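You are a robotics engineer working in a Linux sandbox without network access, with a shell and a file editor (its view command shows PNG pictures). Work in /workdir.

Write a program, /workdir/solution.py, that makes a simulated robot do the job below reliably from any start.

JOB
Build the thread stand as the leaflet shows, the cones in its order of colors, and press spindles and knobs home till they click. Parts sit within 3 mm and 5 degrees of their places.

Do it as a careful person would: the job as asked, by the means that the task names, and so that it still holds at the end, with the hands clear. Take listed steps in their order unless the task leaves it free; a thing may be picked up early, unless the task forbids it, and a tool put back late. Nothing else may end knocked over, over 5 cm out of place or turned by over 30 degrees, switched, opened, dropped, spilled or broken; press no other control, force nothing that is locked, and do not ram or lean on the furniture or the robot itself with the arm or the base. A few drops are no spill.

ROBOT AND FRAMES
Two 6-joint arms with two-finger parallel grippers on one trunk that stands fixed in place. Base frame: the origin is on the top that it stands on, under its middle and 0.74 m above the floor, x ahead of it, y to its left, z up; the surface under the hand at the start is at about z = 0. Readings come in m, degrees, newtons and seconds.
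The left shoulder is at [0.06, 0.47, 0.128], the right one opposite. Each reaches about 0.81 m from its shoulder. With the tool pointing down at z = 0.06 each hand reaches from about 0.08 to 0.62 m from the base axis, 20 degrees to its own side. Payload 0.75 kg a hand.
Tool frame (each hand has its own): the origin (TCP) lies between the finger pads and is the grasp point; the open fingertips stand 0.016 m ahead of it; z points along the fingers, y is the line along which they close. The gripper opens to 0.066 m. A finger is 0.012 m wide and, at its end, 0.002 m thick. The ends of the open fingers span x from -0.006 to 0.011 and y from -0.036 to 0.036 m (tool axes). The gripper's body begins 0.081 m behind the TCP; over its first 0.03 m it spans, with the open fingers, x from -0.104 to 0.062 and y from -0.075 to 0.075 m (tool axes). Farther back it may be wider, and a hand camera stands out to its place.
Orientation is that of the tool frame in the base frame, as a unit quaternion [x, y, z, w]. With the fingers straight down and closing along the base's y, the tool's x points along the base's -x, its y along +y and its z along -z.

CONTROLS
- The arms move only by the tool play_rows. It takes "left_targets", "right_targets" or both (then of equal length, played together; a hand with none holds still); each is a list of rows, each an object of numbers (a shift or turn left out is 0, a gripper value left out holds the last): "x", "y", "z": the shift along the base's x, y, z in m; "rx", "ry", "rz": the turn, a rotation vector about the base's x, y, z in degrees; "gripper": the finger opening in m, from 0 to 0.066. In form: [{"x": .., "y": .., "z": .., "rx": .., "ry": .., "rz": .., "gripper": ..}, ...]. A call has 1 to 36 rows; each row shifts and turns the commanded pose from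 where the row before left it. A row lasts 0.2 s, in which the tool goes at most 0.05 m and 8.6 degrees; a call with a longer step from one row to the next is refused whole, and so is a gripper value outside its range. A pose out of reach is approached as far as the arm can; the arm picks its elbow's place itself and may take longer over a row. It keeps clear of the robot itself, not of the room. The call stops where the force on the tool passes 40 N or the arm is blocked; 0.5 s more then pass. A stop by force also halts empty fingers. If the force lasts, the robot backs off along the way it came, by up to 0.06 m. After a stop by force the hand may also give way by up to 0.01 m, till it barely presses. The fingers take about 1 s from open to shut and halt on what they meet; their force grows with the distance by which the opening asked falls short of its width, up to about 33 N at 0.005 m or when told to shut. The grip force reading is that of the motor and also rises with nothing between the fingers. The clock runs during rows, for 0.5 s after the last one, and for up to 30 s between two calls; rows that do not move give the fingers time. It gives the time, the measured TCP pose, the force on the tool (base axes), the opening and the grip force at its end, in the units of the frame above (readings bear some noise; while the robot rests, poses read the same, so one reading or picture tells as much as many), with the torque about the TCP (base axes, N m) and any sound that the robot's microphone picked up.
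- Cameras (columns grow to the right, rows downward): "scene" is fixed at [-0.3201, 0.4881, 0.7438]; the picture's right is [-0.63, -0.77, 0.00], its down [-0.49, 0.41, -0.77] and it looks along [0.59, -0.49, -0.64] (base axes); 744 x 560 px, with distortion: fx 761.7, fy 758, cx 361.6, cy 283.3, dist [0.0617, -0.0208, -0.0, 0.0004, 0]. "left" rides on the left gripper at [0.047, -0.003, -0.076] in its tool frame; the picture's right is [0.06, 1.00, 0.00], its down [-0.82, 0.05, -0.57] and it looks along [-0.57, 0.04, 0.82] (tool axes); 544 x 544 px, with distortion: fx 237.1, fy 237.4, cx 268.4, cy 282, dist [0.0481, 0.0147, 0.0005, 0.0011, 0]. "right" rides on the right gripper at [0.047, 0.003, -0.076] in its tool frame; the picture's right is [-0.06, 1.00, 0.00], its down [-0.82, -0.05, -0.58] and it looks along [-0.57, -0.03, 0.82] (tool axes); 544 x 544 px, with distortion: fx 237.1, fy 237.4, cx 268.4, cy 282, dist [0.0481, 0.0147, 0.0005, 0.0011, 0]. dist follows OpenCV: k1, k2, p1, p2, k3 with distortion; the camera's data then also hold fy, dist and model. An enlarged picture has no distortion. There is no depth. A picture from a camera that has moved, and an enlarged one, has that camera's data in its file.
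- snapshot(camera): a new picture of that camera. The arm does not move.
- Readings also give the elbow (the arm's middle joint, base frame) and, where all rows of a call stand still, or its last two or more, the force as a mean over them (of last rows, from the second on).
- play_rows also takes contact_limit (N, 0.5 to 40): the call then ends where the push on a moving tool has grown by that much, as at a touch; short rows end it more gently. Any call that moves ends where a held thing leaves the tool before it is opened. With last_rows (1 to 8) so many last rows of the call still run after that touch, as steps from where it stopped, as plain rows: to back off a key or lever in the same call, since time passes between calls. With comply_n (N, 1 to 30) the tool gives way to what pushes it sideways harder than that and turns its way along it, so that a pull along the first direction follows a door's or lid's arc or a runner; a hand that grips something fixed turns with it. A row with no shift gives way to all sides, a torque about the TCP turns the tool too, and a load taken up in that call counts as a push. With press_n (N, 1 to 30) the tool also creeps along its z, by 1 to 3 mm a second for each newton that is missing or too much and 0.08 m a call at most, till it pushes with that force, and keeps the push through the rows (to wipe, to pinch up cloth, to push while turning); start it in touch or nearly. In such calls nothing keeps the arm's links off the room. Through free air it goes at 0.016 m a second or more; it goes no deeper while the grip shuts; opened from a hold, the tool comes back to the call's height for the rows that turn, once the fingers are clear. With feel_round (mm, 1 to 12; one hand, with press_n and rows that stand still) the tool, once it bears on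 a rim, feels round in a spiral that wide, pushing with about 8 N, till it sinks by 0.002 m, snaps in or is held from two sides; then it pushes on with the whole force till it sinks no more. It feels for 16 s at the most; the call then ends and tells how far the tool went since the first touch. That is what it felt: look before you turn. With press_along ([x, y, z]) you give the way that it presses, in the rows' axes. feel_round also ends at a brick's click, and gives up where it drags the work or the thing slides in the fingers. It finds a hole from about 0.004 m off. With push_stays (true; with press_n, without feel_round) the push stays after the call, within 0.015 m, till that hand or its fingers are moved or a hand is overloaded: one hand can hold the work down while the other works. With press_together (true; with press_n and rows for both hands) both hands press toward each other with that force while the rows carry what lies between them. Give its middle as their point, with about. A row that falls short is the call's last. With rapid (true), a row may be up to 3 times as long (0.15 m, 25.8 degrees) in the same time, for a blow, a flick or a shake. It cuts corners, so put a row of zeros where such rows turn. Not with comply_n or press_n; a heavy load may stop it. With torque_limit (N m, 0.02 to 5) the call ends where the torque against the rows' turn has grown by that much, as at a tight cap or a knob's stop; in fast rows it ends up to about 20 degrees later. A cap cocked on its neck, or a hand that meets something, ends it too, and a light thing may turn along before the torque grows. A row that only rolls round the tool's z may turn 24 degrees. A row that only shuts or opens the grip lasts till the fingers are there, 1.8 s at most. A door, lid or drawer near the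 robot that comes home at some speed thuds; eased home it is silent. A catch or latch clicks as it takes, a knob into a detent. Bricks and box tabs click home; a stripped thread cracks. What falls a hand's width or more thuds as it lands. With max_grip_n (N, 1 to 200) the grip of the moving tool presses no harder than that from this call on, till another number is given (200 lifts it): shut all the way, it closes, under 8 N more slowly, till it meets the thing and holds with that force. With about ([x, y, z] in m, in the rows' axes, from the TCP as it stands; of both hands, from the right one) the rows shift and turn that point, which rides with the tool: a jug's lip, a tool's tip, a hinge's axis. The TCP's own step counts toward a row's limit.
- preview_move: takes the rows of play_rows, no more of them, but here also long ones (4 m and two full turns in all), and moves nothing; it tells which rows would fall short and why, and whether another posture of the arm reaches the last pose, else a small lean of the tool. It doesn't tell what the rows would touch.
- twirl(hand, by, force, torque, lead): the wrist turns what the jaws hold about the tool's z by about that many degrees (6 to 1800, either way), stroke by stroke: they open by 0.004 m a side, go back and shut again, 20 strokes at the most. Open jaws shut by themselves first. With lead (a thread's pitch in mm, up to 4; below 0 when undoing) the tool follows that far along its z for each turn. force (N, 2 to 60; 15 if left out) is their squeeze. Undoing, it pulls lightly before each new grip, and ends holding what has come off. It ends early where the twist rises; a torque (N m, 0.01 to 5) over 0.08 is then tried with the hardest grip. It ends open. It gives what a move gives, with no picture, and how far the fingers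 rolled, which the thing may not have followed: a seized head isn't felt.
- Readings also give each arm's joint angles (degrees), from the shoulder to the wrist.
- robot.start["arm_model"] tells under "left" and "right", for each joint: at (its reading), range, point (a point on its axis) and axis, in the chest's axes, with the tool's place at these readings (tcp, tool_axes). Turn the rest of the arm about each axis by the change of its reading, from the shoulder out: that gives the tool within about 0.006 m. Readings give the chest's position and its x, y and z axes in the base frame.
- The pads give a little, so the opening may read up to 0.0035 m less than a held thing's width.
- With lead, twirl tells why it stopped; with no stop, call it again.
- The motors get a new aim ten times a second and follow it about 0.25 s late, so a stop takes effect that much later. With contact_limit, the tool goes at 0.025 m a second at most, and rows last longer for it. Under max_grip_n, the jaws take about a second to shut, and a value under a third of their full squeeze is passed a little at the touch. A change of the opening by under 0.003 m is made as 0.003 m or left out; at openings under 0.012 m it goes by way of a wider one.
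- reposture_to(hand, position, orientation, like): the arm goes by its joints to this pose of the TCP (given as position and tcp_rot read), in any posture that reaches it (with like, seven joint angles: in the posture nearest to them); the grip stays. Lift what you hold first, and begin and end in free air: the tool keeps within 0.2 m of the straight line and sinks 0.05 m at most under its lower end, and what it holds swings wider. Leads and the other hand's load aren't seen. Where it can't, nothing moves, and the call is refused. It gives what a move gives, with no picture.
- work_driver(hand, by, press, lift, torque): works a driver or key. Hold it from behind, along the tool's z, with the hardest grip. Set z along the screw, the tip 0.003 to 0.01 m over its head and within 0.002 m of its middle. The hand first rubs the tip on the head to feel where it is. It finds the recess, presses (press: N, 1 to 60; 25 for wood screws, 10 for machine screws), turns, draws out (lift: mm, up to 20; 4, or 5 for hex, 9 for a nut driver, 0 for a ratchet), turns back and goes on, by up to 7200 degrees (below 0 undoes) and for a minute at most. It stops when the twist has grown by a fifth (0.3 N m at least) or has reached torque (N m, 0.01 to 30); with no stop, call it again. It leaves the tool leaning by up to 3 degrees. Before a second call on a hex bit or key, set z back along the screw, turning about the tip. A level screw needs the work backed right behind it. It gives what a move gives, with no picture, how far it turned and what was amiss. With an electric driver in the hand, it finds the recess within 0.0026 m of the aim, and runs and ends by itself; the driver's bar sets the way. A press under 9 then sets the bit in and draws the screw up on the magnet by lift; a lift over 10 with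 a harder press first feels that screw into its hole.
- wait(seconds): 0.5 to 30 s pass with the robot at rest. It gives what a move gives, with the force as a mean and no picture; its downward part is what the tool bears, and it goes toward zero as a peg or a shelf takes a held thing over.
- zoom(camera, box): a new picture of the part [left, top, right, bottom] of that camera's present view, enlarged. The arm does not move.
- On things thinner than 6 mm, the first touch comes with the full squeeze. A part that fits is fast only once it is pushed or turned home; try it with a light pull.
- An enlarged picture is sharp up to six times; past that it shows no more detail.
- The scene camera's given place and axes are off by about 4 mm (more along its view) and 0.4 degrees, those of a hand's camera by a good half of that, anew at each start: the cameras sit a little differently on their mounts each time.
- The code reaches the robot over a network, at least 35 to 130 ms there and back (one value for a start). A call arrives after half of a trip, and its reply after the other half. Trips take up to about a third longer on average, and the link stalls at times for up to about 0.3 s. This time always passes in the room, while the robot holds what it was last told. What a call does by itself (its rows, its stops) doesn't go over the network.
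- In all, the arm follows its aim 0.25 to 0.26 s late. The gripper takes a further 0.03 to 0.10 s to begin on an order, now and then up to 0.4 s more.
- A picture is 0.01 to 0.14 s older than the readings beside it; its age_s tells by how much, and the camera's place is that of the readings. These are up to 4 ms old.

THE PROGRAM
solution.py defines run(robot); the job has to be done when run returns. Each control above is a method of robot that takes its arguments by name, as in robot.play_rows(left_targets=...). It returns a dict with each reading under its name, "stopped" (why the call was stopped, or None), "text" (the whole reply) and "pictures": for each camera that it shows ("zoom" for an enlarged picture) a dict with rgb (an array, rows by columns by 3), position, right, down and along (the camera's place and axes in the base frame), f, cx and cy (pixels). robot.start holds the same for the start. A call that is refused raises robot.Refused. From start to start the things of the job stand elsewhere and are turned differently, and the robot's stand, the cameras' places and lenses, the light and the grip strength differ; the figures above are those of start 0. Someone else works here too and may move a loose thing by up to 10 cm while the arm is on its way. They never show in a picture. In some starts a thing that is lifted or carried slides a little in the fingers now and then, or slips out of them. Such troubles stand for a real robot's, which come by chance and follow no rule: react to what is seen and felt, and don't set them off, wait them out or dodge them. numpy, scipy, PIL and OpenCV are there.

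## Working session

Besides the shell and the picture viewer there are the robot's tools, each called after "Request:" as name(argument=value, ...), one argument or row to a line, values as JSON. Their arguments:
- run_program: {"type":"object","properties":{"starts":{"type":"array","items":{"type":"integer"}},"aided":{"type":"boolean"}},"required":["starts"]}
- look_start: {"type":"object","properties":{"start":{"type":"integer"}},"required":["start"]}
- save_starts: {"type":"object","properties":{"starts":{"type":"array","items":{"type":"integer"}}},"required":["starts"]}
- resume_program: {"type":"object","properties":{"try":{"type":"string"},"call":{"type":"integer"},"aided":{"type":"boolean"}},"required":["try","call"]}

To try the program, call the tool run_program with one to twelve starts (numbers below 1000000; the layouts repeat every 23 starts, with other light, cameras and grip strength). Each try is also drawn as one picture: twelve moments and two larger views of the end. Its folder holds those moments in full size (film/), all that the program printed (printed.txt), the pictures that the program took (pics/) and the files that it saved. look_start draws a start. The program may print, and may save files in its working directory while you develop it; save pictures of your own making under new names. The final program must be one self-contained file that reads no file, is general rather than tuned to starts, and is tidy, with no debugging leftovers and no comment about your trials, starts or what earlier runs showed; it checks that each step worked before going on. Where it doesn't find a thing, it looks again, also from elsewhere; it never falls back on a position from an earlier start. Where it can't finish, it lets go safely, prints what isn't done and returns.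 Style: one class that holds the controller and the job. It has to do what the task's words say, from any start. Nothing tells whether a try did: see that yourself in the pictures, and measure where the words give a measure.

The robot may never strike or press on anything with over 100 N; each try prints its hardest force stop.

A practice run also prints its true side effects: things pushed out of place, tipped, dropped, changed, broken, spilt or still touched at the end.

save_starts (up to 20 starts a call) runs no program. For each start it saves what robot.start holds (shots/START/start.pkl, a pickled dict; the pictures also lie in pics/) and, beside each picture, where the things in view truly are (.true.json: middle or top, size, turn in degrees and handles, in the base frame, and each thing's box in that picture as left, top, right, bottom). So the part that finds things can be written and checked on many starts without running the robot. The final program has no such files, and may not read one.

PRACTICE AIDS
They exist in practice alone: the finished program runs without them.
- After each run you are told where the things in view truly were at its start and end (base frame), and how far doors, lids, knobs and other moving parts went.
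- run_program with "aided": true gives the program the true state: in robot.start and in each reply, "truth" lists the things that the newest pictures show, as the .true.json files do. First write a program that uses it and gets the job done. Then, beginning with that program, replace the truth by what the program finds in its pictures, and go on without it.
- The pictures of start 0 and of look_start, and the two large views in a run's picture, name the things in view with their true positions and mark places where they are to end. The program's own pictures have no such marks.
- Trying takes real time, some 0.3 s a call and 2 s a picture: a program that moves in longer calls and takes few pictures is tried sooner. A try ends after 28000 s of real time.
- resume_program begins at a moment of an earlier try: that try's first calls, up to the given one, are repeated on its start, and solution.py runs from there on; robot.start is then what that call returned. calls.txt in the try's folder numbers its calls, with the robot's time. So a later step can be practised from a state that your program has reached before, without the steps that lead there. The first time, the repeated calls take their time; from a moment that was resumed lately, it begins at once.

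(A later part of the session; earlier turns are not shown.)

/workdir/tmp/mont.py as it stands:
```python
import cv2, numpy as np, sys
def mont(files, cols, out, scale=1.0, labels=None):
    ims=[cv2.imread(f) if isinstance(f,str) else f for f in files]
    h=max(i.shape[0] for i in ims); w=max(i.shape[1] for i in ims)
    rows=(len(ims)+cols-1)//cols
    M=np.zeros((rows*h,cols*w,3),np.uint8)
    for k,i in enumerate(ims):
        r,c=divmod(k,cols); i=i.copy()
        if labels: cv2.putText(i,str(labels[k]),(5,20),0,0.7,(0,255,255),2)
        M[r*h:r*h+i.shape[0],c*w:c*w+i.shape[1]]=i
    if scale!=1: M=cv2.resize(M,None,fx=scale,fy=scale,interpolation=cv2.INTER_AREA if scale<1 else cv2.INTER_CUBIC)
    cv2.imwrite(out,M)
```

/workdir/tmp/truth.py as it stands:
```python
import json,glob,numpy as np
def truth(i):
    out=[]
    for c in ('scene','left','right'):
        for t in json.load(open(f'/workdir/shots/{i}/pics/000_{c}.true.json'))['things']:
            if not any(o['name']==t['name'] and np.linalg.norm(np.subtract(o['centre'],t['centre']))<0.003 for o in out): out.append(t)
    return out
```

Request:
run_program(
  starts=[85,86,87,88,89,90,91,92,93,94,95,96],
)

```text
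start 85: the program ran to its end; ended at 1242 s after 770 calls; force stops 0; side effects: none; picture: runs/057_start85/film.png
truly, at the start (base frame, m): thread stand base middle [0.271, 0.08, 0.011], turned 91.0 degrees; felt pad middle [0.48, -0.178, 0.005], turned -32.0 degrees; embroidery cone middle [0.391, 0.043, 0.035], turned -100.0 degrees; felt pad middle [0.09, -0.265, 0.005], turned 85.0 degrees; embroidery cone middle [0.369, 0.183, 0.035], turned -121.0 degrees; felt pad middle [0.35, -0.293, 0.005], turned -153.0 degrees; embroidery cone middle [0.337, -0.129, 0.035], turned -1.0 degrees; felt pad middle [0.264, -0.157, 0.005], turned 22.0 degrees; embroidery cone middle [0.044, 0.196, 0.035], turned -24.0 degrees; thread guide bar middle [0.453, 0.03, 0.017], turned -90.0 degrees; guide post middle [0.323, 0.381, 0.091], turned -107.0 degrees; guide post middle [0.297, 0.295, 0.091], turned -107.0 degrees; spindle middle [0.281, 0.394, 0.053], turned -107.0 degrees; spindle middle [0.268, 0.351, 0.053], turned -107.0 degrees; spindle middle [0.255, 0.308, 0.053], turned -107.0 degrees; spindle middle [0.31, 0.338, 0.053], turned -107.0 degrees
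truly, at the end (base frame, m): thread stand base middle [0.271, 0.08, 0.011], turned 91.0 degrees; felt pad middle [0.266, -0.013, 0.026], turned -39.0 degrees; embroidery cone middle [0.267, -0.014, 0.066], turned -115.0 degrees; felt pad middle [0.266, 0.049, 0.026], turned -60.0 degrees; embroidery cone middle [0.265, 0.048, 0.066], turned -136.0 degrees; felt pad middle [0.263, 0.173, 0.026], turned -120.0 degrees; embroidery cone middle [0.263, 0.11, 0.066], turned -28.0 degrees; felt pad middle [0.263, 0.111, 0.026], turned 113.0 degrees; embroidery cone middle [0.263, 0.172, 0.066], turned 7.0 degrees; thread guide bar middle [0.265, 0.08, 0.161], turned -89.0 degrees; guide post middle [0.261, 0.228, 0.092], turned -135.0 degrees; guide post middle [0.268, -0.068, 0.092], turned -150.0 degrees; spindle middle [0.267, -0.013, 0.054], turned -145.0 degrees; spindle middle [0.264, 0.111, 0.054], turned -153.0 degrees; spindle middle [0.265, 0.049, 0.054], turned -159.0 degrees; spindle middle [0.263, 0.173, 0.054], turned -88.0 degrees

finished calls 770 cpu 138

start 86: the program ran to its end; ended at 1245 s after 769 calls; force stops 0; side effects: none; picture: runs/057_start86/film.png
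truly, at the start (base frame, m): thread stand base middle [0.275, 0.015, 0.011], turned 90.0 degrees; felt pad middle [0.392, -0.265, 0.005], turned -91.0 degrees; embroidery cone middle [0.417, 0.26, 0.035], turned -44.0 degrees; felt pad middle [0.155, -0.309, 0.005], turned 56.0 degrees; embroidery cone middle [0.306, 0.336, 0.035], turned -85.0 degrees; felt pad middle [0.296, -0.282, 0.005], turned 55.0 degrees; embroidery cone middle [0.37, -0.121, 0.035], turned 135.0 degrees; felt pad middle [0.31, -0.423, 0.005], turned -110.0 degrees; embroidery cone middle [0.405, 0.137, 0.035], turned 56.0 degrees; thread guide bar middle [0.465, 0.0, 0.017], turned -90.0 degrees; guide post middle [0.19, 0.354, 0.091], turned -95.0 degrees; guide post middle [0.183, 0.264, 0.091], turned -95.0 degrees; spindle middle [0.146, 0.357, 0.053], turned -95.0 degrees; spindle middle [0.143, 0.312, 0.053], turned -95.0 degrees; spindle middle [0.139, 0.268, 0.053], turned -95.0 degrees; spindle middle [0.187, 0.309, 0.053], turned -95.0 degrees
truly, at the end (base frame, m): thread stand base middle [0.275, 0.015, 0.011], turned 90.0 degrees; felt pad middle [0.268, -0.016, 0.026], turned -3.0 degrees; embroidery cone middle [0.269, -0.078, 0.066], turned -86.0 degrees; felt pad middle [0.268, -0.078, 0.026], turned 57.0 degrees; embroidery cone middle [0.27, -0.016, 0.066], turned -128.0 degrees; felt pad middle [0.269, 0.046, 0.026], turned -38.0 degrees; embroidery cone middle [0.269, 0.046, 0.066], turned 163.0 degrees; felt pad middle [0.269, 0.107, 0.026], turned 5.0 degrees; embroidery cone middle [0.27, 0.108, 0.066], turned 38.0 degrees; thread guide bar middle [0.269, 0.015, 0.161], turned -90.0 degrees; guide post middle [0.269, 0.163, 0.092], turned -101.0 degrees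; guide post middle [0.268, -0.133, 0.092], turned -101.0 degrees; spindle middle [0.269, 0.046, 0.054], turned -143.0 degrees; spindle middle [0.269, -0.016, 0.054], turned -155.0 degrees; spindle middle [0.268, -0.078, 0.054], turned 163.0 degrees; spindle middle [0.269, 0.108, 0.054], turned -32.0 degrees
[569 939s] post 1 did not go in
finished calls 769 cpu 146

start 87: the program ran to its end; ended at 1074 s after 682 calls; force stops 0; side effects: none; picture: runs/057_start87/film.png
truly, at the start (base frame, m): thread stand base middle [0.224, -0.05, 0.011], turned -90.0 degrees; felt pad middle [0.195, -0.418, 0.005], turned 65.0 degrees; embroidery cone middle [0.035, 0.125, 0.035], turned 122.0 degrees; felt pad middle [0.199, -0.264, 0.005], turned -16.0 degrees; embroidery cone middle [0.411, 0.137, 0.035], turned -62.0 degrees; felt pad middle [0.393, -0.44, 0.005], turned -98.0 degrees; embroidery cone middle [0.047, -0.112, 0.035], turned 5.0 degrees; felt pad middle [0.336, -0.344, 0.005], turned 90.0 degrees; embroidery cone middle [0.306, -0.131, 0.035], turned 177.0 degrees; thread guide bar middle [0.408, -0.098, 0.017], turned -94.0 degrees; guide post middle [0.233, 0.334, 0.091], turned -101.0 degrees; guide post middle [0.216, 0.245, 0.091], turned -101.0 degrees; spindle middle [0.19, 0.342, 0.053], turned -101.0 degrees; spindle middle [0.181, 0.298, 0.053], turned -101.0 degrees; spindle middle [0.173, 0.254, 0.053], turned -101.0 degrees; spindle middle [0.225, 0.29, 0.053], turned -101.0 degrees
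truly, at the end (base frame, m): thread stand base middle [0.224, -0.05, 0.011], turned -90.0 degrees; felt pad middle [0.23, -0.143, 0.026], turned 98.0 degrees; embroidery cone middle [0.231, 0.042, 0.066], turned 128.0 degrees; felt pad middle [0.23, -0.08, 0.026], turned 2.0 degrees; embroidery cone middle [0.231, -0.02, 0.066], turned -78.0 degrees; felt pad middle [0.23, -0.02, 0.026], turned -32.0 degrees; embroidery cone middle [0.23, -0.081, 0.066], turned -12.0 degrees; felt pad middle [0.23, 0.043, 0.026], turned 1.0 degrees; embroidery cone middle [0.229, -0.143, 0.066], turned -164.0 degrees; thread guide bar middle [0.23, -0.05, 0.161], turned -90.0 degrees; guide post middle [0.23, 0.098, 0.092], turned -130.0 degrees; guide post middle [0.23, -0.198, 0.092], turned -155.0 degrees; spindle middle [0.23, -0.081, 0.054], turned -126.0 degrees; spindle middle [0.23, -0.143, 0.054], turned 162.0 degrees; spindle middle [0.23, 0.043, 0.054], turned -96.0 degrees; post knob middle [0.23, -0.198, 0.175], turned -14.0 degrees

finished calls 682 cpu 104

start 88: the program ran to its end; ended at 1362 s after 908 calls; force stops 0; side effects: none; picture: runs/057_start88/film.png
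truly, at the start (base frame, m): thread stand base middle [0.131, 0.05, 0.011], turned 89.0 degrees; felt pad middle [0.076, -0.258, 0.005], turned 23.0 degrees; embroidery cone middle [0.28, 0.19, 0.035], turned 12.0 degrees; felt pad middle [0.349, -0.12, 0.005], turned -83.0 degrees; embroidery cone middle [0.352, 0.325, 0.035], turned -163.0 degrees; felt pad middle [0.195, -0.225, 0.005], turned -80.0 degrees; embroidery cone middle [0.274, -0.272, 0.035], turned -155.0 degrees; felt pad middle [0.436, -0.283, 0.005], turned -10.0 degrees; embroidery cone middle [0.292, -0.027, 0.035], turned -112.0 degrees; thread guide bar middle [0.4, 0.086, 0.017], turned -92.0 degrees; guide post middle [0.274, 0.428, 0.091], turned -105.0 degrees; guide post middle [0.251, 0.341, 0.091], turned -105.0 degrees; spindle middle [0.232, 0.439, 0.053], turned -105.0 degrees; spindle middle [0.22, 0.396, 0.053], turned -105.0 degrees; spindle middle [0.208, 0.352, 0.053], turned -105.0 degrees; spindle middle [0.263, 0.384, 0.053], turned -105.0 degrees
truly, at the end (base frame, m): thread stand base middle [0.131, 0.05, 0.011], turned 89.0 degrees; felt pad middle [0.126, 0.081, 0.026], turned -122.0 degrees; embroidery cone middle [0.125, -0.044, 0.066], turned -16.0 degrees; felt pad middle [0.125, 0.143, 0.026], turned -115.0 degrees; embroidery cone middle [0.126, 0.02, 0.066], turned 144.0 degrees; felt pad middle [0.124, -0.043, 0.026], turned -118.0 degrees; embroidery cone middle [0.124, 0.081, 0.066], turned -138.0 degrees; felt pad middle [0.125, 0.019, 0.026], turned 50.0 degrees; embroidery cone middle [0.127, 0.144, 0.066], turned -129.0 degrees; thread guide bar middle [0.125, 0.05, 0.161], turned -91.0 degrees; guide post middle [0.124, -0.098, 0.092], turned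 -165.0 degrees; guide post middle [0.127, 0.198, 0.092], turned -151.0 degrees; spindle middle [0.125, 0.019, 0.054], turned -178.0 degrees; spindle middle [0.125, 0.081, 0.054], turned -179.0 degrees; spindle middle [0.124, -0.043, 0.054], turned 172.0 degrees; spindle middle [0.126, 0.143, 0.054], turned -107.0 degrees
[386 644s] pad 3 did not go in; [617 962s] post 1 did not go in; [682 1037s] post 1 did not go in
finished calls 908 cpu 137

start 89: the program ran to its end; ended at 1103 s after 714 calls; force stops 0; side effects: none; picture: runs/057_start89/film.png
truly, at the start (base frame, m): thread stand base middle [0.143, 0.034, 0.011], turned -85.0 degrees; felt pad middle [0.363, -0.32, 0.005], turned 82.0 degrees; embroidery cone middle [0.28, -0.055, 0.035], turned -143.0 degrees; felt pad middle [0.064, -0.322, 0.005], turned 175.0 degrees; embroidery cone middle [0.261, 0.106, 0.035], turned -113.0 degrees; felt pad middle [0.254, -0.174, 0.005], turned -172.0 degrees; embroidery cone middle [0.364, -0.126, 0.035], turned -123.0 degrees; felt pad middle [0.272, -0.332, 0.005], turned 115.0 degrees; embroidery cone middle [0.338, 0.133, 0.035], turned 179.0 degrees; thread guide bar middle [0.434, -0.076, 0.017], turned -91.0 degrees; guide post middle [0.302, 0.334, 0.091], turned -104.0 degrees; guide post middle [0.281, 0.247, 0.091], turned -104.0 degrees; spindle middle [0.259, 0.345, 0.053], turned -104.0 degrees; spindle middle [0.249, 0.301, 0.053], turned -104.0 degrees; spindle middle [0.238, 0.257, 0.053], turned -104.0 degrees; spindle middle [0.291, 0.291, 0.053], turned -104.0 degrees
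truly, at the end (base frame, m): thread stand base middle [0.143, 0.034, 0.011], turned -85.0 degrees; felt pad middle [0.146, 0.065, 0.026], turned -5.0 degrees; embroidery cone middle [0.141, 0.126, 0.066], turned -144.0 degrees; felt pad middle [0.157, -0.059, 0.026], turned 142.0 degrees; embroidery cone middle [0.147, 0.065, 0.066], turned -126.0 degrees; felt pad middle [0.141, 0.127, 0.026], turned 43.0 degrees; embroidery cone middle [0.152, 0.003, 0.066], turned -99.0 degrees; felt pad middle [0.152, 0.004, 0.026], turned 134.0 degrees; embroidery cone middle [0.158, -0.058, 0.066], turned 118.0 degrees; thread guide bar middle [0.149, 0.034, 0.161], turned -85.0 degrees; guide post middle [0.136, 0.181, 0.092], turned -152.0 degrees; guide post middle [0.162, -0.113, 0.092], turned -141.0 degrees; spindle middle [0.157, -0.059, 0.054], turned -158.0 degrees; spindle middle [0.146, 0.065, 0.054], turned -172.0 degrees; spindle middle [0.152, 0.003, 0.054], turned -170.0 degrees; spindle middle [0.141, 0.127, 0.054], turned -105.0 degrees

finished calls 714 cpu 96

start 90: the program ran to its end; ended at 1253 s after 801 calls; force stops 0; side effects: none; picture: runs/057_start90/film.png
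truly, at the start (base frame, m): thread stand base middle [0.304, -0.022, 0.011], turned -90.0 degrees; felt pad middle [0.138, -0.24, 0.005], turned 99.0 degrees; embroidery cone middle [0.078, 0.112, 0.035], turned 91.0 degrees; felt pad middle [0.405, -0.148, 0.005], turned -4.0 degrees; embroidery cone middle [0.302, 0.203, 0.035], turned -27.0 degrees; felt pad middle [0.255, -0.286, 0.005], turned -98.0 degrees; embroidery cone middle [0.434, -0.232, 0.035], turned -170.0 degrees; felt pad middle [0.363, -0.324, 0.005], turned 89.0 degrees; embroidery cone middle [0.39, 0.254, 0.035], turned 143.0 degrees; thread guide bar middle [0.466, 0.035, 0.017], turned -89.0 degrees; guide post middle [0.253, 0.381, 0.091], turned -100.0 degrees; guide post middle [0.238, 0.292, 0.091], turned -100.0 degrees; spindle middle [0.21, 0.388, 0.053], turned -100.0 degrees; spindle middle [0.202, 0.343, 0.053], turned -100.0 degrees; spindle middle [0.195, 0.299, 0.053], turned -100.0 degrees; spindle middle [0.245, 0.336, 0.053], turned -100.0 degrees
truly, at the end (base frame, m): thread stand base middle [0.304, -0.022, 0.011], turned -90.0 degrees; embroidery cone middle [0.309, 0.07, 0.066], turned 110.0 degrees; felt pad middle [0.31, -0.115, 0.026], turned 73.0 degrees; embroidery cone middle [0.31, 0.009, 0.066], turned -61.0 degrees; felt pad middle [0.31, 0.07, 0.026], turned -112.0 degrees; embroidery cone middle [0.311, -0.053, 0.066], turned -122.0 degrees; felt pad middle [0.31, -0.053, 0.026], turned 117.0 degrees; embroidery cone middle [0.311, -0.114, 0.066], turned 54.0 degrees; thread guide bar middle [0.31, -0.022, 0.161], turned -90.0 degrees; guide post middle [0.309, 0.126, 0.092], turned -129.0 degrees; guide post middle [0.311, -0.17, 0.092], turned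 -145.0 degrees; spindle middle [0.31, -0.053, 0.054], turned -123.0 degrees; spindle middle [0.31, 0.009, 0.054], turned -149.0 degrees; spindle middle [0.31, -0.115, 0.054], turned 167.0 degrees; spindle middle [0.31, 0.071, 0.054], turned -31.0 degrees; post knob middle [0.311, -0.17, 0.175], turned 13.0 degrees
[316 537s] pad 3 did not go in
finished calls 801 cpu 102

start 91: the program ran to its end; ended at 1304 s after 858 calls; force stops 0; side effects: none; picture: runs/057_start91/film.png
truly, at the start (base frame, m): thread stand base middle [0.196, 0.039, 0.011], turned 117.0 degrees; felt pad middle [0.286, -0.424, 0.005], turned 7.0 degrees; embroidery cone middle [0.379, 0.067, 0.035], turned 136.0 degrees; felt pad middle [0.129, -0.297, 0.005], turned 38.0 degrees; embroidery cone middle [0.406, 0.279, 0.035], turned 120.0 degrees; felt pad middle [0.297, -0.34, 0.005], turned -60.0 degrees; embroidery cone middle [0.094, -0.174, 0.035], turned 75.0 degrees; felt pad middle [0.426, -0.211, 0.005], turned -119.0 degrees; embroidery cone middle [0.122, 0.309, 0.035], turned -76.0 degrees; thread guide bar middle [0.454, 0.001, 0.017], turned -88.0 degrees; guide post middle [0.299, 0.354, 0.091], turned -73.0 degrees; guide post middle [0.326, 0.268, 0.091], turned -73.0 degrees; spindle middle [0.257, 0.34, 0.053], turned -73.0 degrees; spindle middle [0.27, 0.297, 0.053], turned -73.0 degrees; spindle middle [0.284, 0.254, 0.053], turned -73.0 degrees; spindle middle [0.312, 0.311, 0.053], turned -73.0 degrees
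truly, at the end (base frame, m): thread stand base middle [0.196, 0.039, 0.011], turned 117.0 degrees; felt pad middle [0.232, -0.047, 0.026], turned 87.0 degrees; embroidery cone middle [0.233, -0.046, 0.066], turned 110.0 degrees; felt pad middle [0.149, 0.119, 0.026], turned 102.0 degrees; embroidery cone middle [0.204, 0.009, 0.066], turned 105.0 degrees; felt pad middle [0.205, 0.008, 0.026], turned 37.0 degrees; embroidery cone middle [0.177, 0.063, 0.066], turned 84.0 degrees; felt pad middle [0.177, 0.063, 0.026], turned 160.0 degrees; embroidery cone middle [0.147, 0.119, 0.066], turned -78.0 degrees; thread guide bar middle [0.19, 0.036, 0.161], turned -63.0 degrees; guide post middle [0.123, 0.168, 0.092], turned -125.0 degrees; guide post middle [0.257, -0.096, 0.092], turned -111.0 degrees; spindle middle [0.232, -0.047, 0.054], turned -124.0 degrees; spindle middle [0.176, 0.064, 0.054], turned 14.0 degrees; spindle middle [0.204, 0.008, 0.054], turned -165.0 degrees; spindle middle [0.148, 0.119, 0.054], turned -106.0 degrees
[292 479s] pad 3 is not seen at its seat; [694 1034s] post 1 is not seen in its hole
finished calls 858 cpu 115

start 92: the program ran to its end; ended at 1086 s after 717 calls; force stops 0; side effects: none; picture: runs/057_start92/film.png
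truly, at the start (base frame, m): thread stand base middle [0.269, 0.007, 0.011], turned -92.0 degrees; felt pad middle [0.379, -0.1, 0.005], turned 95.0 degrees; embroidery cone middle [0.373, 0.015, 0.035], turned 2.0 degrees; felt pad middle [0.424, -0.404, 0.005], turned -24.0 degrees; embroidery cone middle [0.104, 0.11, 0.035], turned 20.0 degrees; felt pad middle [0.418, -0.273, 0.005], turned 145.0 degrees; embroidery cone middle [0.393, -0.185, 0.035], turned -100.0 degrees; felt pad middle [0.02, -0.132, 0.005], turned 139.0 degrees; embroidery cone middle [0.255, -0.258, 0.035], turned 167.0 degrees; thread guide bar middle [0.449, 0.023, 0.017], turned -87.0 degrees; guide post middle [0.281, 0.314, 0.091], turned -117.0 degrees; guide post middle [0.241, 0.233, 0.091], turned -117.0 degrees; spindle middle [0.242, 0.334, 0.053], turned -117.0 degrees; spindle middle [0.222, 0.293, 0.053], turned -117.0 degrees; spindle middle [0.202, 0.253, 0.053], turned -117.0 degrees; spindle middle [0.261, 0.274, 0.053], turned -117.0 degrees
truly, at the end (base frame, m): thread stand base middle [0.269, 0.007, 0.011], turned -92.0 degrees; felt pad middle [0.272, -0.086, 0.026], turned 110.0 degrees; embroidery cone middle [0.278, 0.099, 0.066], turned 5.0 degrees; felt pad middle [0.277, 0.037, 0.026], turned -101.0 degrees; embroidery cone middle [0.277, 0.038, 0.066], turned 37.0 degrees; felt pad middle [0.274, -0.025, 0.026], turned 134.0 degrees; embroidery cone middle [0.275, -0.024, 0.066], turned -72.0 degrees; embroidery cone middle [0.273, -0.087, 0.066], turned -178.0 degrees; thread guide bar middle [0.276, 0.006, 0.161], turned -92.0 degrees; guide post middle [0.271, -0.141, 0.092], turned -150.0 degrees; guide post middle [0.28, 0.154, 0.092], turned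 -138.0 degrees; spindle middle [0.272, -0.086, 0.054], turned -132.0 degrees; spindle middle [0.278, 0.1, 0.054], turned -90.0 degrees; post knob middle [0.28, 0.154, 0.175], turned -1.0 degrees; post knob middle [0.271, -0.141, 0.175], turned 56.0 degrees; parts block middle [0.243, 0.285, 0.012], turned -117.0 degrees
[577 893s] post 1 did not go in
finished calls 717 cpu 101

start 93: the program ran to its end; ended at 1171 s after 765 calls; force stops 0; side effects: none; picture: runs/057_start93/film.png
truly, at the start (base frame, m): thread stand base middle [0.262, -0.024, 0.011], turned -87.0 degrees; felt pad middle [0.4, -0.06, 0.005], turned 110.0 degrees; embroidery cone middle [0.328, -0.312, 0.035], turned 16.0 degrees; felt pad middle [0.159, -0.339, 0.005], turned 75.0 degrees; embroidery cone middle [0.309, 0.249, 0.035], turned -86.0 degrees; felt pad middle [0.445, -0.171, 0.005], turned -73.0 degrees; embroidery cone middle [0.141, -0.249, 0.035], turned -74.0 degrees; felt pad middle [0.425, -0.431, 0.005], turned 124.0 degrees; embroidery cone middle [0.122, 0.136, 0.035], turned -126.0 degrees; thread guide bar middle [0.473, 0.059, 0.017], turned -86.0 degrees; guide post middle [0.227, 0.373, 0.091], turned -85.0 degrees; guide post middle [0.235, 0.283, 0.091], turned -85.0 degrees; spindle middle [0.183, 0.369, 0.053], turned -85.0 degrees; spindle middle [0.187, 0.324, 0.053], turned -85.0 degrees; spindle middle [0.191, 0.28, 0.053], turned -85.0 degrees; spindle middle [0.231, 0.328, 0.053], turned -85.0 degrees
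truly, at the end (base frame, m): thread stand base middle [0.262, -0.024, 0.011], turned -87.0 degrees; felt pad middle [0.263, 0.069, 0.026], turned 46.0 degrees; embroidery cone middle [0.263, 0.069, 0.066], turned 49.0 degrees; felt pad middle [0.273, -0.116, 0.026], turned 72.0 degrees; embroidery cone middle [0.266, 0.008, 0.066], turned 30.0 degrees; felt pad middle [0.267, 0.007, 0.026], turned -174.0 degrees; embroidery cone middle [0.27, -0.056, 0.066], turned -77.0 degrees; felt pad middle [0.27, -0.055, 0.026], turned 167.0 degrees; embroidery cone middle [0.273, -0.116, 0.066], turned -154.0 degrees; thread guide bar middle [0.269, -0.024, 0.161], turned -87.0 degrees; guide post middle [0.261, 0.124, 0.092], turned -123.0 degrees; guide post middle [0.275, -0.172, 0.092], turned -148.0 degrees; spindle middle [0.27, -0.055, 0.054], turned -148.0 degrees; spindle middle [0.266, 0.007, 0.054], turned -158.0 degrees; spindle middle [0.273, -0.117, 0.054], turned 158.0 degrees; spindle middle [0.263, 0.069, 0.054], turned -33.0 degrees
[299 501s] pad 2 is not seen in the fingers
finished calls 765 cpu 110

start 94: the program ran to its end; ended at 1166 s after 746 calls; force stops 0; side effects: none; picture: runs/057_start94/film.png
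truly, at the start (base frame, m): thread stand base middle [0.296, -0.017, 0.011], turned -89.0 degrees; felt pad middle [0.382, -0.292, 0.005], turned 57.0 degrees; felt pad middle [0.082, -0.218, 0.005], turned 67.0 degrees; embroidery cone middle [0.123, 0.105, 0.035], turned -98.0 degrees; felt pad middle [0.198, -0.353, 0.005], turned 115.0 degrees; embroidery cone middle [0.387, 0.191, 0.035], turned 109.0 degrees; felt pad middle [0.27, -0.433, 0.005], turned -153.0 degrees; embroidery cone middle [0.396, 0.304, 0.035], turned 81.0 degrees; thread guide bar middle [0.466, -0.022, 0.017], turned -92.0 degrees; guide post middle [0.319, 0.344, 0.091], turned -116.0 degrees; guide post middle [0.279, 0.263, 0.091], turned -116.0 degrees; spindle middle [0.279, 0.363, 0.053], turned -116.0 degrees; spindle middle [0.259, 0.323, 0.053], turned -116.0 degrees; spindle middle [0.239, 0.283, 0.053], turned -116.0 degrees; spindle middle [0.299, 0.303, 0.053], turned -116.0 degrees; post knob middle [0.191, -0.12, 0.01], turned 56.0 degrees
truly, at the end (base frame, m): thread stand base middle [0.296, -0.017, 0.011], turned -89.0 degrees; felt pad middle [0.303, -0.049, 0.026], turned 107.0 degrees; embroidery cone middle [0.3, 0.077, 0.066], turned 121.0 degrees; felt pad middle [0.301, 0.014, 0.026], turned -71.0 degrees; embroidery cone middle [0.302, 0.013, 0.066], turned -80.0 degrees; felt pad middle [0.3, 0.075, 0.026], turned -26.0 degrees; embroidery cone middle [0.302, -0.048, 0.066], turned 80.0 degrees; felt pad middle [0.304, -0.11, 0.026], turned -110.0 degrees; embroidery cone middle [0.304, -0.11, 0.066], turned 137.0 degrees; thread guide bar middle [0.302, -0.017, 0.161], turned -89.0 degrees; guide post middle [0.299, 0.13, 0.092], turned -146.0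 degrees; guide post middle [0.305, -0.166, 0.092], turned -157.0 degrees; spindle middle [0.304, -0.11, 0.054], turned -117.0 degrees; spindle middle [0.303, -0.048, 0.054], turned -125.0 degrees; spindle middle [0.301, 0.014, 0.054], turned -156.0 degrees; spindle middle [0.3, 0.076, 0.054], turned -87.0 degrees

finished calls 746 cpu 90

start 95: the program ran to its end; ended at 180 s after 91 calls; force stops 0; side effects: none; picture: runs/057_start95/film.png
truly, at the start (base frame, m): thread stand base middle [0.224, -0.05, 0.011], turned -90.0 degrees; felt pad middle [0.169, -0.354, 0.005], turned 22.0 degrees; embroidery cone middle [0.238, 0.196, 0.035], turned -63.0 degrees; felt pad middle [0.313, -0.292, 0.005], turned 52.0 degrees; embroidery cone middle [0.287, 0.268, 0.035], turned 165.0 degrees; felt pad middle [0.45, -0.412, 0.005], turned 57.0 degrees; embroidery cone middle [0.336, -0.103, 0.035], turned 165.0 degrees; felt pad middle [0.445, -0.325, 0.005], turned 121.0 degrees; embroidery cone middle [0.032, -0.091, 0.035], turned -20.0 degrees; thread guide bar middle [0.408, -0.001, 0.017], turned -97.0 degrees; guide post middle [0.127, 0.312, 0.091], turned -71.0 degrees; guide post middle [0.156, 0.227, 0.091], turned -71.0 degrees; spindle middle [0.085, 0.298, 0.053], turned -71.0 degrees; spindle middle [0.1, 0.255, 0.053], turned -71.0 degrees; spindle middle [0.114, 0.213, 0.053], turned -71.0 degrees; spindle middle [0.141, 0.269, 0.053], turned -71.0 degrees
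truly, at the end (base frame, m): thread stand base middle [0.224, -0.05, 0.011], turned -90.0 degrees; felt pad middle [0.169, -0.354, 0.005], turned 22.0 degrees; embroidery cone middle [0.238, 0.196, 0.035], turned -63.0 degrees; felt pad middle [0.313, -0.292, 0.005], turned 52.0 degrees; embroidery cone middle [0.287, 0.268, 0.035], turned 165.0 degrees; embroidery cone middle [0.336, -0.103, 0.035], turned 165.0 degrees; felt pad middle [0.445, -0.325, 0.005], turned 121.0 degrees; embroidery cone middle [0.032, -0.091, 0.035], turned -20.0 degrees; thread guide bar middle [0.408, -0.001, 0.017], turned -97.0 degrees; guide post middle [0.127, 0.312, 0.091], turned -71.0 degrees; guide post middle [0.156, 0.227, 0.091], turned -71.0 degrees; spindle middle [0.085, 0.298, 0.053], turned -71.0 degrees; spindle middle [0.1, 0.255, 0.053], turned -71.0 degrees; spindle middle [0.114, 0.213, 0.053], turned -71.0 degrees; spindle middle [0.141, 0.269, 0.053], turned -71.0 degrees; post knob middle [0.141, -0.053, 0.01], turned -74.0 degrees

GAVE UP: the rods in the rack could not be told apart calls 91 cpu 18

start 96: the program ran to its end; ended at 1093 s after 702 calls; force stops 0; side effects: none; picture: runs/057_start96/film.png
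truly, at the start (base frame, m): thread stand base middle [0.218, -0.045, 0.011], turned -91.0 degrees; felt pad middle [0.348, -0.198, 0.005], turned -61.0 degrees; embroidery cone middle [0.578, -0.285, 0.035], turned 26.0 degrees; felt pad middle [0.101, -0.337, 0.005], turned 117.0 degrees; embroidery cone middle [0.381, 0.091, 0.035], turned -100.0 degrees; felt pad middle [0.261, -0.271, 0.005], turned 56.0 degrees; embroidery cone middle [0.458, -0.336, 0.035], turned -175.0 degrees; felt pad middle [0.28, -0.359, 0.005], turned -99.0 degrees; embroidery cone middle [0.338, 0.19, 0.035], turned -140.0 degrees; thread guide bar middle [0.462, 0.024, 0.017], turned -97.0 degrees; guide post middle [0.25, 0.288, 0.091], turned -92.0 degrees; guide post middle [0.247, 0.198, 0.091], turned -92.0 degrees; spindle middle [0.206, 0.289, 0.053], turned -92.0 degrees; spindle middle [0.204, 0.244, 0.053], turned -92.0 degrees; spindle middle [0.203, 0.199, 0.053], turned -92.0 degrees; spindle middle [0.248, 0.243, 0.053], turned -92.0 degrees
truly, at the end (base frame, m): thread stand base middle [0.218, -0.045, 0.011], turned -91.0 degrees; felt pad middle [0.224, -0.013, 0.026], turned -52.0 degrees; embroidery cone middle [0.225, 0.049, 0.066], turned 79.0 degrees; felt pad middle [0.223, -0.138, 0.026], turned 123.0 degrees; embroidery cone middle [0.225, -0.013, 0.066], turned -119.0 degrees; felt pad middle [0.224, -0.076, 0.026], turned 38.0 degrees; embroidery cone middle [0.224, -0.076, 0.066], turned -134.0 degrees; felt pad middle [0.225, 0.048, 0.026], turned 177.0 degrees; embroidery cone middle [0.223, -0.137, 0.066], turned -112.0 degrees; thread guide bar middle [0.224, -0.045, 0.161], turned -91.0 degrees; guide post middle [0.222, -0.193, 0.092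], turned -111.0 degrees; guide post middle [0.226, 0.103, 0.092], turned -98.0 degrees; spindle middle [0.223, -0.138, 0.054], turned -123.0 degrees; spindle middle [0.223, -0.076, 0.054], turned -124.0 degrees; spindle middle [0.224, -0.014, 0.054], turned -164.0 degrees; spindle middle [0.225, 0.048, 0.054], turned -93.0 degrees

finished calls 702 cpu 100
```

```bash
cd /workdir; cat runs/057_start95/log.txt | cut -c1-220 | tail -30; python3 tmp/stat.py 057 | tail -30; grep -h "foot short" runs/057_*/log.txt | awk '{print $NF}' | sort -n | tr '\n' ' '
```

```text
[52 117s] checkpoint calibrated
[73 154s] spotted rack [120.08 262.32   0.03] 1.0 49
[73 154s] spotted bar [409.2    0.96  13.  ] 0.94 262
[73 154s] spotted red cone [286.44 268.96  -1.18] 0.84 183
[73 154s] spotted yellow cone [237.17 197.27  -0.4 ] 0.83 186
[73 154s] spotted green cone [ 33.42 -92.67  -1.01] 0.86 192
[73 154s] spotted blue cone [ 336.9  -101.76   -0.38] 0.88 196
[73 154s] spotted pad 1 [ 316.52 -291.01   -0.61] 0.84 109
[73 154s] spotted pad 2 [ 454.22 -409.78   -0.24] 0.8 103
[73 154s] spotted pad 3 [ 448.94 -322.97   -0.31] 0.84 108
[73 154s] spotted pad 4 [ 172.11 -352.83   -0.9 ] 0.67 87
[73 154s] spotted knob 1 [142.31 -52.33  -0.65] 0.86 98
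[73 154s] spotted knob 2 [  58.19 -178.29   -0.32] 0.78 88
[76 165s] rack [(0.49, 0.16), (0.46, 0.16), (0.4, 0.13), (0.36, 0.22), (0.27, 0.55), (0.27, 0.6)]
[79 168s] rack [(0.58, 0.22), (0.52, 0.17), (0.52, 0.22), (0.39, 0.09), (0.18, 0.38), (0.29, 0.48)]
[82 171s] rack [(0.58, 0.19), (0.59, 0.26), (0.38, 0.09), (0.49, 0.24), (0.22, 0.3), (0.26, 0.38)]
[85 174s] rack [(0.63, 0.22), (0.55, 0.17), (0.54, 0.17), (0.35, 0.11), (0.24, 0.35), (0.21, 0.48)]
[88 177s] rack [(0.62, 0.24), (0.63, 0.26), (0.53, 0.19), (0.37, 0.11), (0.24, 0.4), (0.3, 0.68)]
[91 180s] rack [(0.63, 0.23), (0.5, 0.17), (0.49, 0.17), (0.33, 0.16), (0.33, 0.71), (0.35, 0.77)]
[91 180s] GAVE UP: the rods in the rack could not be told apart
[91 180s] checkpoint end
spindle 44 tries [] short []
   contact err pct50,90,max [0.8 1.7 2.4]
-0.4 -0.2 -0.1 0.1 0.3 0.3 0.3 0.3 0.4 0.5 0.5 0.5 0.6 0.6 0.6 0.8 0.8 0.8 0.9 0.9 0.9 0.9 1.0 1.0 1.0 1.1 1.1 1.1 1.1 1.1 1.1 1.1 1.2 1.2 1.2 1.2 1.2 1.2 1.3 1.3 1.3 1.3 1.3 1.4 1.4 1.4 1.6 1.6 1.7 1.7 1.7 1.8 1.8 1.8 2.1 2.2 2.3 2.5 3.0 3.0 3.2 5.4 5.8 7.8 8.0 8.7 Traceback (most recent call last):
  File "/workdir/tmp/stat.py", line 26, in <module>
    print('   hold shares',np.sort([h[0] for c in v for h in c['holds']])[:10]*100,' seat shares',np.sort([c['seat'][0] for c in v if 'seat' in c])[:6]*100, 'z',np.percentile([c['seat'][4] for c in v if 'seat' in c],[0,10,50,90,100]))
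                                                                                                                                                                 ~~~~~~~~~~~~~^^^^^^^^^^^^^^^^^^^^^^^^^^^^^^^^^^^^^^^^^^^^^^^^^^^^^^^^^^^
    return _quantile_unchecked(
        a, q, axis, out, overwrite_input, method, keepdims, weights)
    return _ureduce(a,
                    func=_quantile_ureduce_func,
    ...<5 lines>...
                    overwrite_input=overwrite_input,
                    method=method)
    r = func(a, **kwargs)
    result = _quantile(arr,
                       quantiles=q,
    ...<2 lines>...
                       out=out,
                       weights=wgt)
    slices_having_nans = np.isnan(arr[-1, ...])
                                  ~~~^^^^^^^^^
IndexError: index -1 is out of bounds for axis 0 with size 0
```

```bash
cd /workdir && cat tmp/lg.sh; cat tmp/ov.py | head -60; cat tmp/off.py | head -60
```

```text
#!/bin/bash
# lg.sh RUN from to [pattern to exclude]
awk -v a=$2 -v b=$3 '{c=substr($1,2)+0; if(c>=a&&c<=b) print}' /workdir/runs/$1/log.txt | grep -vE "checkpoint${4:+|$4}" | sed -E '/measure|inspected|likely/s/\] \[[^]]*\]$/]/; s/  +/ /g; s/\[ /[/g' | cut -c1-${W:-140}
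exec(open('/workdir/tmp/off.py').read())
run=sys.argv[1]; M=pickle.load(open(f'/workdir/runs/{run}/meta.pkl','rb'))
def near(c): return min(M,key=lambda k:abs(k-c-0.1))
cs=[near(int(c.rstrip('r'))) for c in sys.argv[2:]]; print(cs)
ims=[run_view(run,k).rgb if c.endswith('r') else overlay(run,k) for c,k in zip(sys.argv[2:],cs)]
n=len(ims); show(ims,min(n,3) if n not in(4,7,8) else 4,0.8 if n<=3 else 0.65)
import sys,pickle,glob,json,re,os; sys.path.insert(0,'/workdir/tmp')
import numpy as np
exec(''.join(open(f).read() for f in sorted(glob.glob('/workdir/src/[0-8]*.py'))))
exec(open('/workdir/exp/dev.py').read())
from truth import truth
from mont import mont
np.set_printoptions(precision=2,suppress=True,linewidth=200)
def loadpic(path):
    j=json.load(open(path[:-4]+'.json')); j={k:(np.array(v,float) if isinstance(v,list) else v) for k,v in j.items()}
    j['rgb']=cv2.imread(path)[:,:,::-1].copy(); return j
class Fake:
    Refused=Exception
    def __init__(s,st): s.start=pickle.load(open(f'/workdir/shots/{st%23}/start.pkl','rb'))
def unpack(d):
    rgb=cv2.imdecode(np.frombuffer(d['png'],np.uint8),1)
    v=new_view(rgb); v.rgb=rgb; vars(v).update({k:x for k,x in d.items() if k not in('png','free')})
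    v.free&=cv2.imdecode(np.frombuffer(d['free'],np.uint8),0)
    return v
def draw(v,T,edges,im=None,col=(255,0,0)):
    im=v.colours.astype(np.uint8) if im is None else im
    if isinstance(edges,str): edges=model_edges(edges,carry(inverse(T),v.pose[:3,3]))
    for p in project(v,carry(T,edges[:,:3])):
        if np.abs(p).max()<2000: cv2.circle(im,(int(p[0]*16),int(p[1]*16)),12,col,-1,cv2.LINE_AA,4)
    return im
def views_of(run,name='views.pkl'): return [unpack(d) for d in pickle.load(open(f'/workdir/runs/{run}/{name}','rb'))]
def show(ims,cols,scale=1,out='/workdir/tmp/m.png'):
    ims=[cv2.resize(np.ascontiguousarray(i[:,:,::-1] if i.ndim==3 else np.dstack([i]*3)).astype(np.uint8),None,fx=scale,fy=scale,interpolation=cv2.INTER_AREA if scale<1 else cv2.INTER_CUBIC) for i in ims]
    h=max(i.shape[0] for i in ims); w=max(i.shape[1] for i in ims); rows=-(-len(ims)//cols)
    M=np.zeros((rows*h,cols*w,3),np.uint8)
    for k,i in enumerate(ims):
        cv2.putText(i,str(k),(3,14),0,0.5,(0,255,255),1); M[k//cols*h:k//cols*h+i.shape[0],k%cols*w:k%cols*w+i.shape[1]]=i
    cv2.imwrite(out,M)
def RUN(i): return f"{'026' if i<12 else '027'}_start{i}"
def state_of(run,name='state.pkl'):
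    return load_state(None,f'/workdir/runs/{run}/{name}')
def truth_in(s,i):
    tr=truth(i%23); c=[t for t in tr if 'base' in t['name']][0]['centre']
    b=carry(s.pose('base'),(0,-.006,0)); a=np.arctan2(b[1],b[0])-np.arctan2(c[1],c[0])
    out=[]
    for t in tr:
        k={'thread stand base':'base','felt pad':'pad','embroidery cone':'cone','thread guide bar':'bar','guide post':'post','spindle':'spindle','post knob':'knob','parts block':'rack'}.get(t['name'],t['name'])
        p=turn_z(a)@t['centre']; p[2]=t['foot_top_z'][0]
        out.append((k,frame(p,turn_z(np.radians(t['yaw'])+a))))
    return out
def run_view(run,call):
    M=pickle.load(open(f'/workdir/runs/{run}/meta.pkl','rb')); m=M[call]
    files=sorted(glob.glob(f'/workdir/runs/{run}/pics/*_zoom.png'),key=lambda f:int(os.path.basename(f).split('_')[0]))
    files=files[-len(M):]
    rgb=cv2.imread(files[list(M).index(call)])[:,:,::-1].copy()
    v=new_view(rgb); v.rgb=rgb; vars(v).update({k:x for k,x in m.items() if k not in('free','things')})
    v.free&=cv2.imdecode(np.frombuffer(m['free'],np.uint8),0); v.things=pickle.loads(m['things'])
    return v
def state_at(run,call):
    v=run_view(run,call); f=sorted(glob.glob(f'/workdir/runs/{run}/state_*.pkl'),key=lambda f:int(f.split('_')[-1][:-4]))[-1]
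    s=load_state(None,f); s.things=v.things; s.state=v.state
    return s,v
def overlay(run,call,names=None):
    s,v=state_at(run,call); im=v.rgb.copy()
    for n,t in s.things.items():
        if t.local is not None and n!='rest' and (names is None or n in names):
```

```bash
cd /workdir && python3 tmp/ov.py 057_start95 75 76 79 85 88 91
```

```text
[75, 76, 79, 85, 88, 91]
```

View /workdir/tmp/m.png

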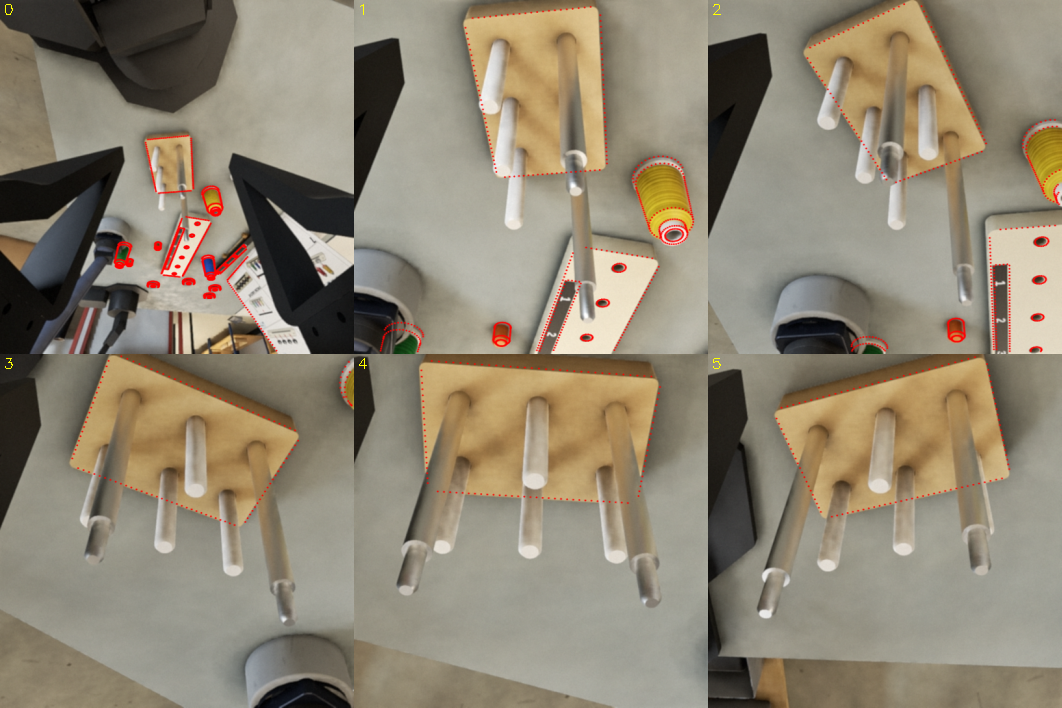

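```bash
cd /workdir && for f in runs/04[5-9]*/log.txt runs/05*/log.txt; do n=$(grep -c "\] rack \[" $f); if [ $n -ge 2 ]; then echo $f $n; grep "\] rack \[" $f | cut -c1-130 | tail -3; fi; done | head -70; grep -c "post . did not go in" runs/05[2467]*/log.txt | grep -v ":0"
```

```text
runs/045_start47/log.txt 2
[76 160s] rack [(0.64, 0.08), (0.43, 0.25), (0.38, 0.29), (0.34, 0.27), (0.36, 0.49), (0.38, 0.69)]
[79 162s] rack [(0.6, 0.1), (0.61, 0.19), (0.57, 0.18), (0.58, 0.2), (0.33, 0.45), (0.35, 0.59)]
runs/045_start49/log.txt 2
[76 162s] rack [(0.54, 0.09), (0.61, 0.19), (0.57, 0.17), (0.38, 0.24), (0.23, 0.53), (0.33, 0.66)]
[79 165s] rack [(0.63, 0.2), (0.68, 0.25), (0.57, 0.18), (0.55, 0.22), (0.42, 0.62), (0.38, 0.65)]
runs/052_start56/log.txt 2
[76 162s] rack [(0.61, 0.23), (0.56, 0.18), (0.53, 0.2), (0.29, 0.1), (0.36, 0.78), (0.31, 0.76)]
[79 165s] rack [(0.59, 0.18), (0.59, 0.23), (0.57, 0.26), (0.44, 0.16), (0.27, 0.66), (0.34, 0.76)]
runs/053_start70/log.txt 2
[76 163s] rack [(0.45, 0.25), (0.44, 0.3), (0.34, 0.3), (0.07, 0.13), (0.34, 0.57), (0.4, 0.75)]
[79 166s] rack [(0.59, 0.08), (0.57, 0.08), (0.62, 0.17), (0.59, 0.2), (0.33, 0.61), (0.37, 0.69)]
runs/053_start72/log.txt 2
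[80 171s] rack [(0.56, 0.08), (0.62, 0.2), (0.52, 0.19), (0.34, 0.19), (0.28, 0.56), (0.33, 0.73)]
[83 174s] rack [(0.64, 0.22), (0.61, 0.19), (0.54, 0.15), (0.61, 0.24), (0.35, 0.52), (0.32, 0.62)]
runs/056_start79/log.txt 2
[76 163s] rack [(0.64, 0.25), (0.53, 0.18), (0.55, 0.21), (0.36, 0.19), (0.33, 0.72), (0.36, 0.77)]
[79 166s] rack [(0.63, 0.23), (0.58, 0.19), (0.57, 0.3), (0.54, 0.3), (0.3, 0.66), (0.31, 0.76)]
runs/057_start93/log.txt 2
[76 162s] rack [(0.66, 0.15), (0.38, 0.24), (0.39, 0.26), (0.37, 0.28), (0.32, 0.6), (0.34, 0.75)]
[79 165s] rack [(0.65, 0.08), (0.66, 0.2), (0.57, 0.18), (0.53, 0.18), (0.32, 0.59), (0.38, 0.68)]
runs/057_start95/log.txt 6
[85 174s] rack [(0.63, 0.22), (0.55, 0.17), (0.54, 0.17), (0.35, 0.11), (0.24, 0.35), (0.21, 0.48)]
[88 177s] rack [(0.62, 0.24), (0.63, 0.26), (0.53, 0.19), (0.37, 0.11), (0.24, 0.4), (0.3, 0.68)]
[91 180s] rack [(0.63, 0.23), (0.5, 0.17), (0.49, 0.17), (0.33, 0.16), (0.33, 0.71), (0.35, 0.77)]
runs/056_start77/log.txt:1
runs/056_start79/log.txt:2
runs/057_start86/log.txt:1
runs/057_start88/log.txt:2
runs/057_start92/log.txt:1
```

```bash
cd /workdir && W=200 tmp/lg.sh 057_start86 545 600; echo; W=200 tmp/lg.sh 057_start88 595 720
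```

```text
[568 938s] try [-0. 0.4 0.6] [-0.4 -0.3 0.8] [0.9 -3. 1.1] [0.8 -1.2 2.8] [0.2 0.1 4.1] [1. 1.2 3.7] [0.2 -0. 2.2] [-1.1 -0.1 1.7] [-0. -0.8 1.7] [0.7 -2. 0.6] [-0.6 2.6 1.9] [0.1 -1.3 3.2] [-0.7 0.7 
[569 939s] TROUBLE the post 1 did not go in
[571 941s] hold post 1 0.92 144 moved [-0.23 0.17 0.12] [0.12 -0.06 -0.07] w 10.6
[571 941s] mate post 1 0 cost 1.3 0
[574 943s] hold post 1 0.88 138 moved [-0.02 0.05 0.01] [-0. -0.01 0. ] w 10.6
[575 943s] measure base 0.91 79 [0.07 -0.07 -0.31] [0.04 0.03]
[593 966s] try [-0.4 -0.5 1.2] [-0.2 0.3 0.1] [-1.2 1.4 -0.5] [0.7 -1.7 4.3] [-0.4 0.3 -2.1] [0.3 0.1 -4.4] lag 0.0
[594 968s] lowered [0.88 -0.89 0.05] F[5.8 -17.6 5. ] w10.6 stop=None
[595 968s] hold post 1 0.69 107 moved [-3.34 -0. 1.61] [1.15 -0. -0.65] w 10.6
[595 968s] foot short 0.3
[598 971s] measure post 1 0.69 111 [0.19 0.04 0.3 ] [-0.19 0.04]
[598 971s] pick post 2 left lean 0 cost 0.0 gape 0.024 [0. 0. 40.]
[600 976s] measure post 2 0.88 138 [-0.31 1.75 1.47] [0. 0.01]

[597 938s] hold post 1 0.95 143 moved [0.02 -0.07 0.01] [0. 0.02 -0. ] w 10.6
[598 938s] measure base 0.99 122 [-0.65 -0.26 0.03] [-0.01 0.06]
[616 960s] try [-0.2 -0.9 0.8] [-0.1 0. 0.1] [0. -0.9 0.1] [-0.3 0.5 -0. ] [-0.2 0.8 -0. ] lag 0.0
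[617 962s] TROUBLE the post 1 did not go in
[619 963s] hold post 1 0.91 137 moved [-4.49 -0.72 1.43] [1.9 0.31 -0.66] w 10.5
[619 963s] mate post 1 0 cost 0.5 0
[621 966s] hold post 1 0.74 110 moved [0.02 0.04 0.05] [-0.04 -0.01 0.01] w 10.5
[624 968s] hold post 1 0.74 110 moved [-0.03 0.07 0. ] [0.01 -0.03 -0. ] w 10.5
[625 968s] measure base 1.0 117 [-0.17 0.15 -0.14] [-0. 0.03]
[681 1035s] try [0.5 1.7 0.8] [0.1 -0.6 0.2] [0.4 -2.4 0.2] [0.7 0.7 2.6] [-0.4 -2.6 2.7] [0.2 -1.4 3.7] [0. -0.9 3.3] [-0.3 -1.4 2. ] [-0.2 0.1 2.4] [-0.6 -1.3 2.4] [0.3 -1.8 3.3] [0. -0. 3.] [0.3 -0
[682 1037s] TROUBLE the post 1 did not go in
[684 1038s] hold post 1 0.75 113 moved [-0.86 0.28 0.21] [0.39 -0.12 -0.13] w 10.6
[684 1038s] mate post 1 0 cost 0.5 0
[687 1042s] hold post 1 0.89 135 moved [-0.01 -0.02 0.23] [-0.05 0.01 0.02] w 10.6
[688 1042s] measure base 0.96 119 [0.28 -0.29 -0.5 ] [-0.02 0.08]
```

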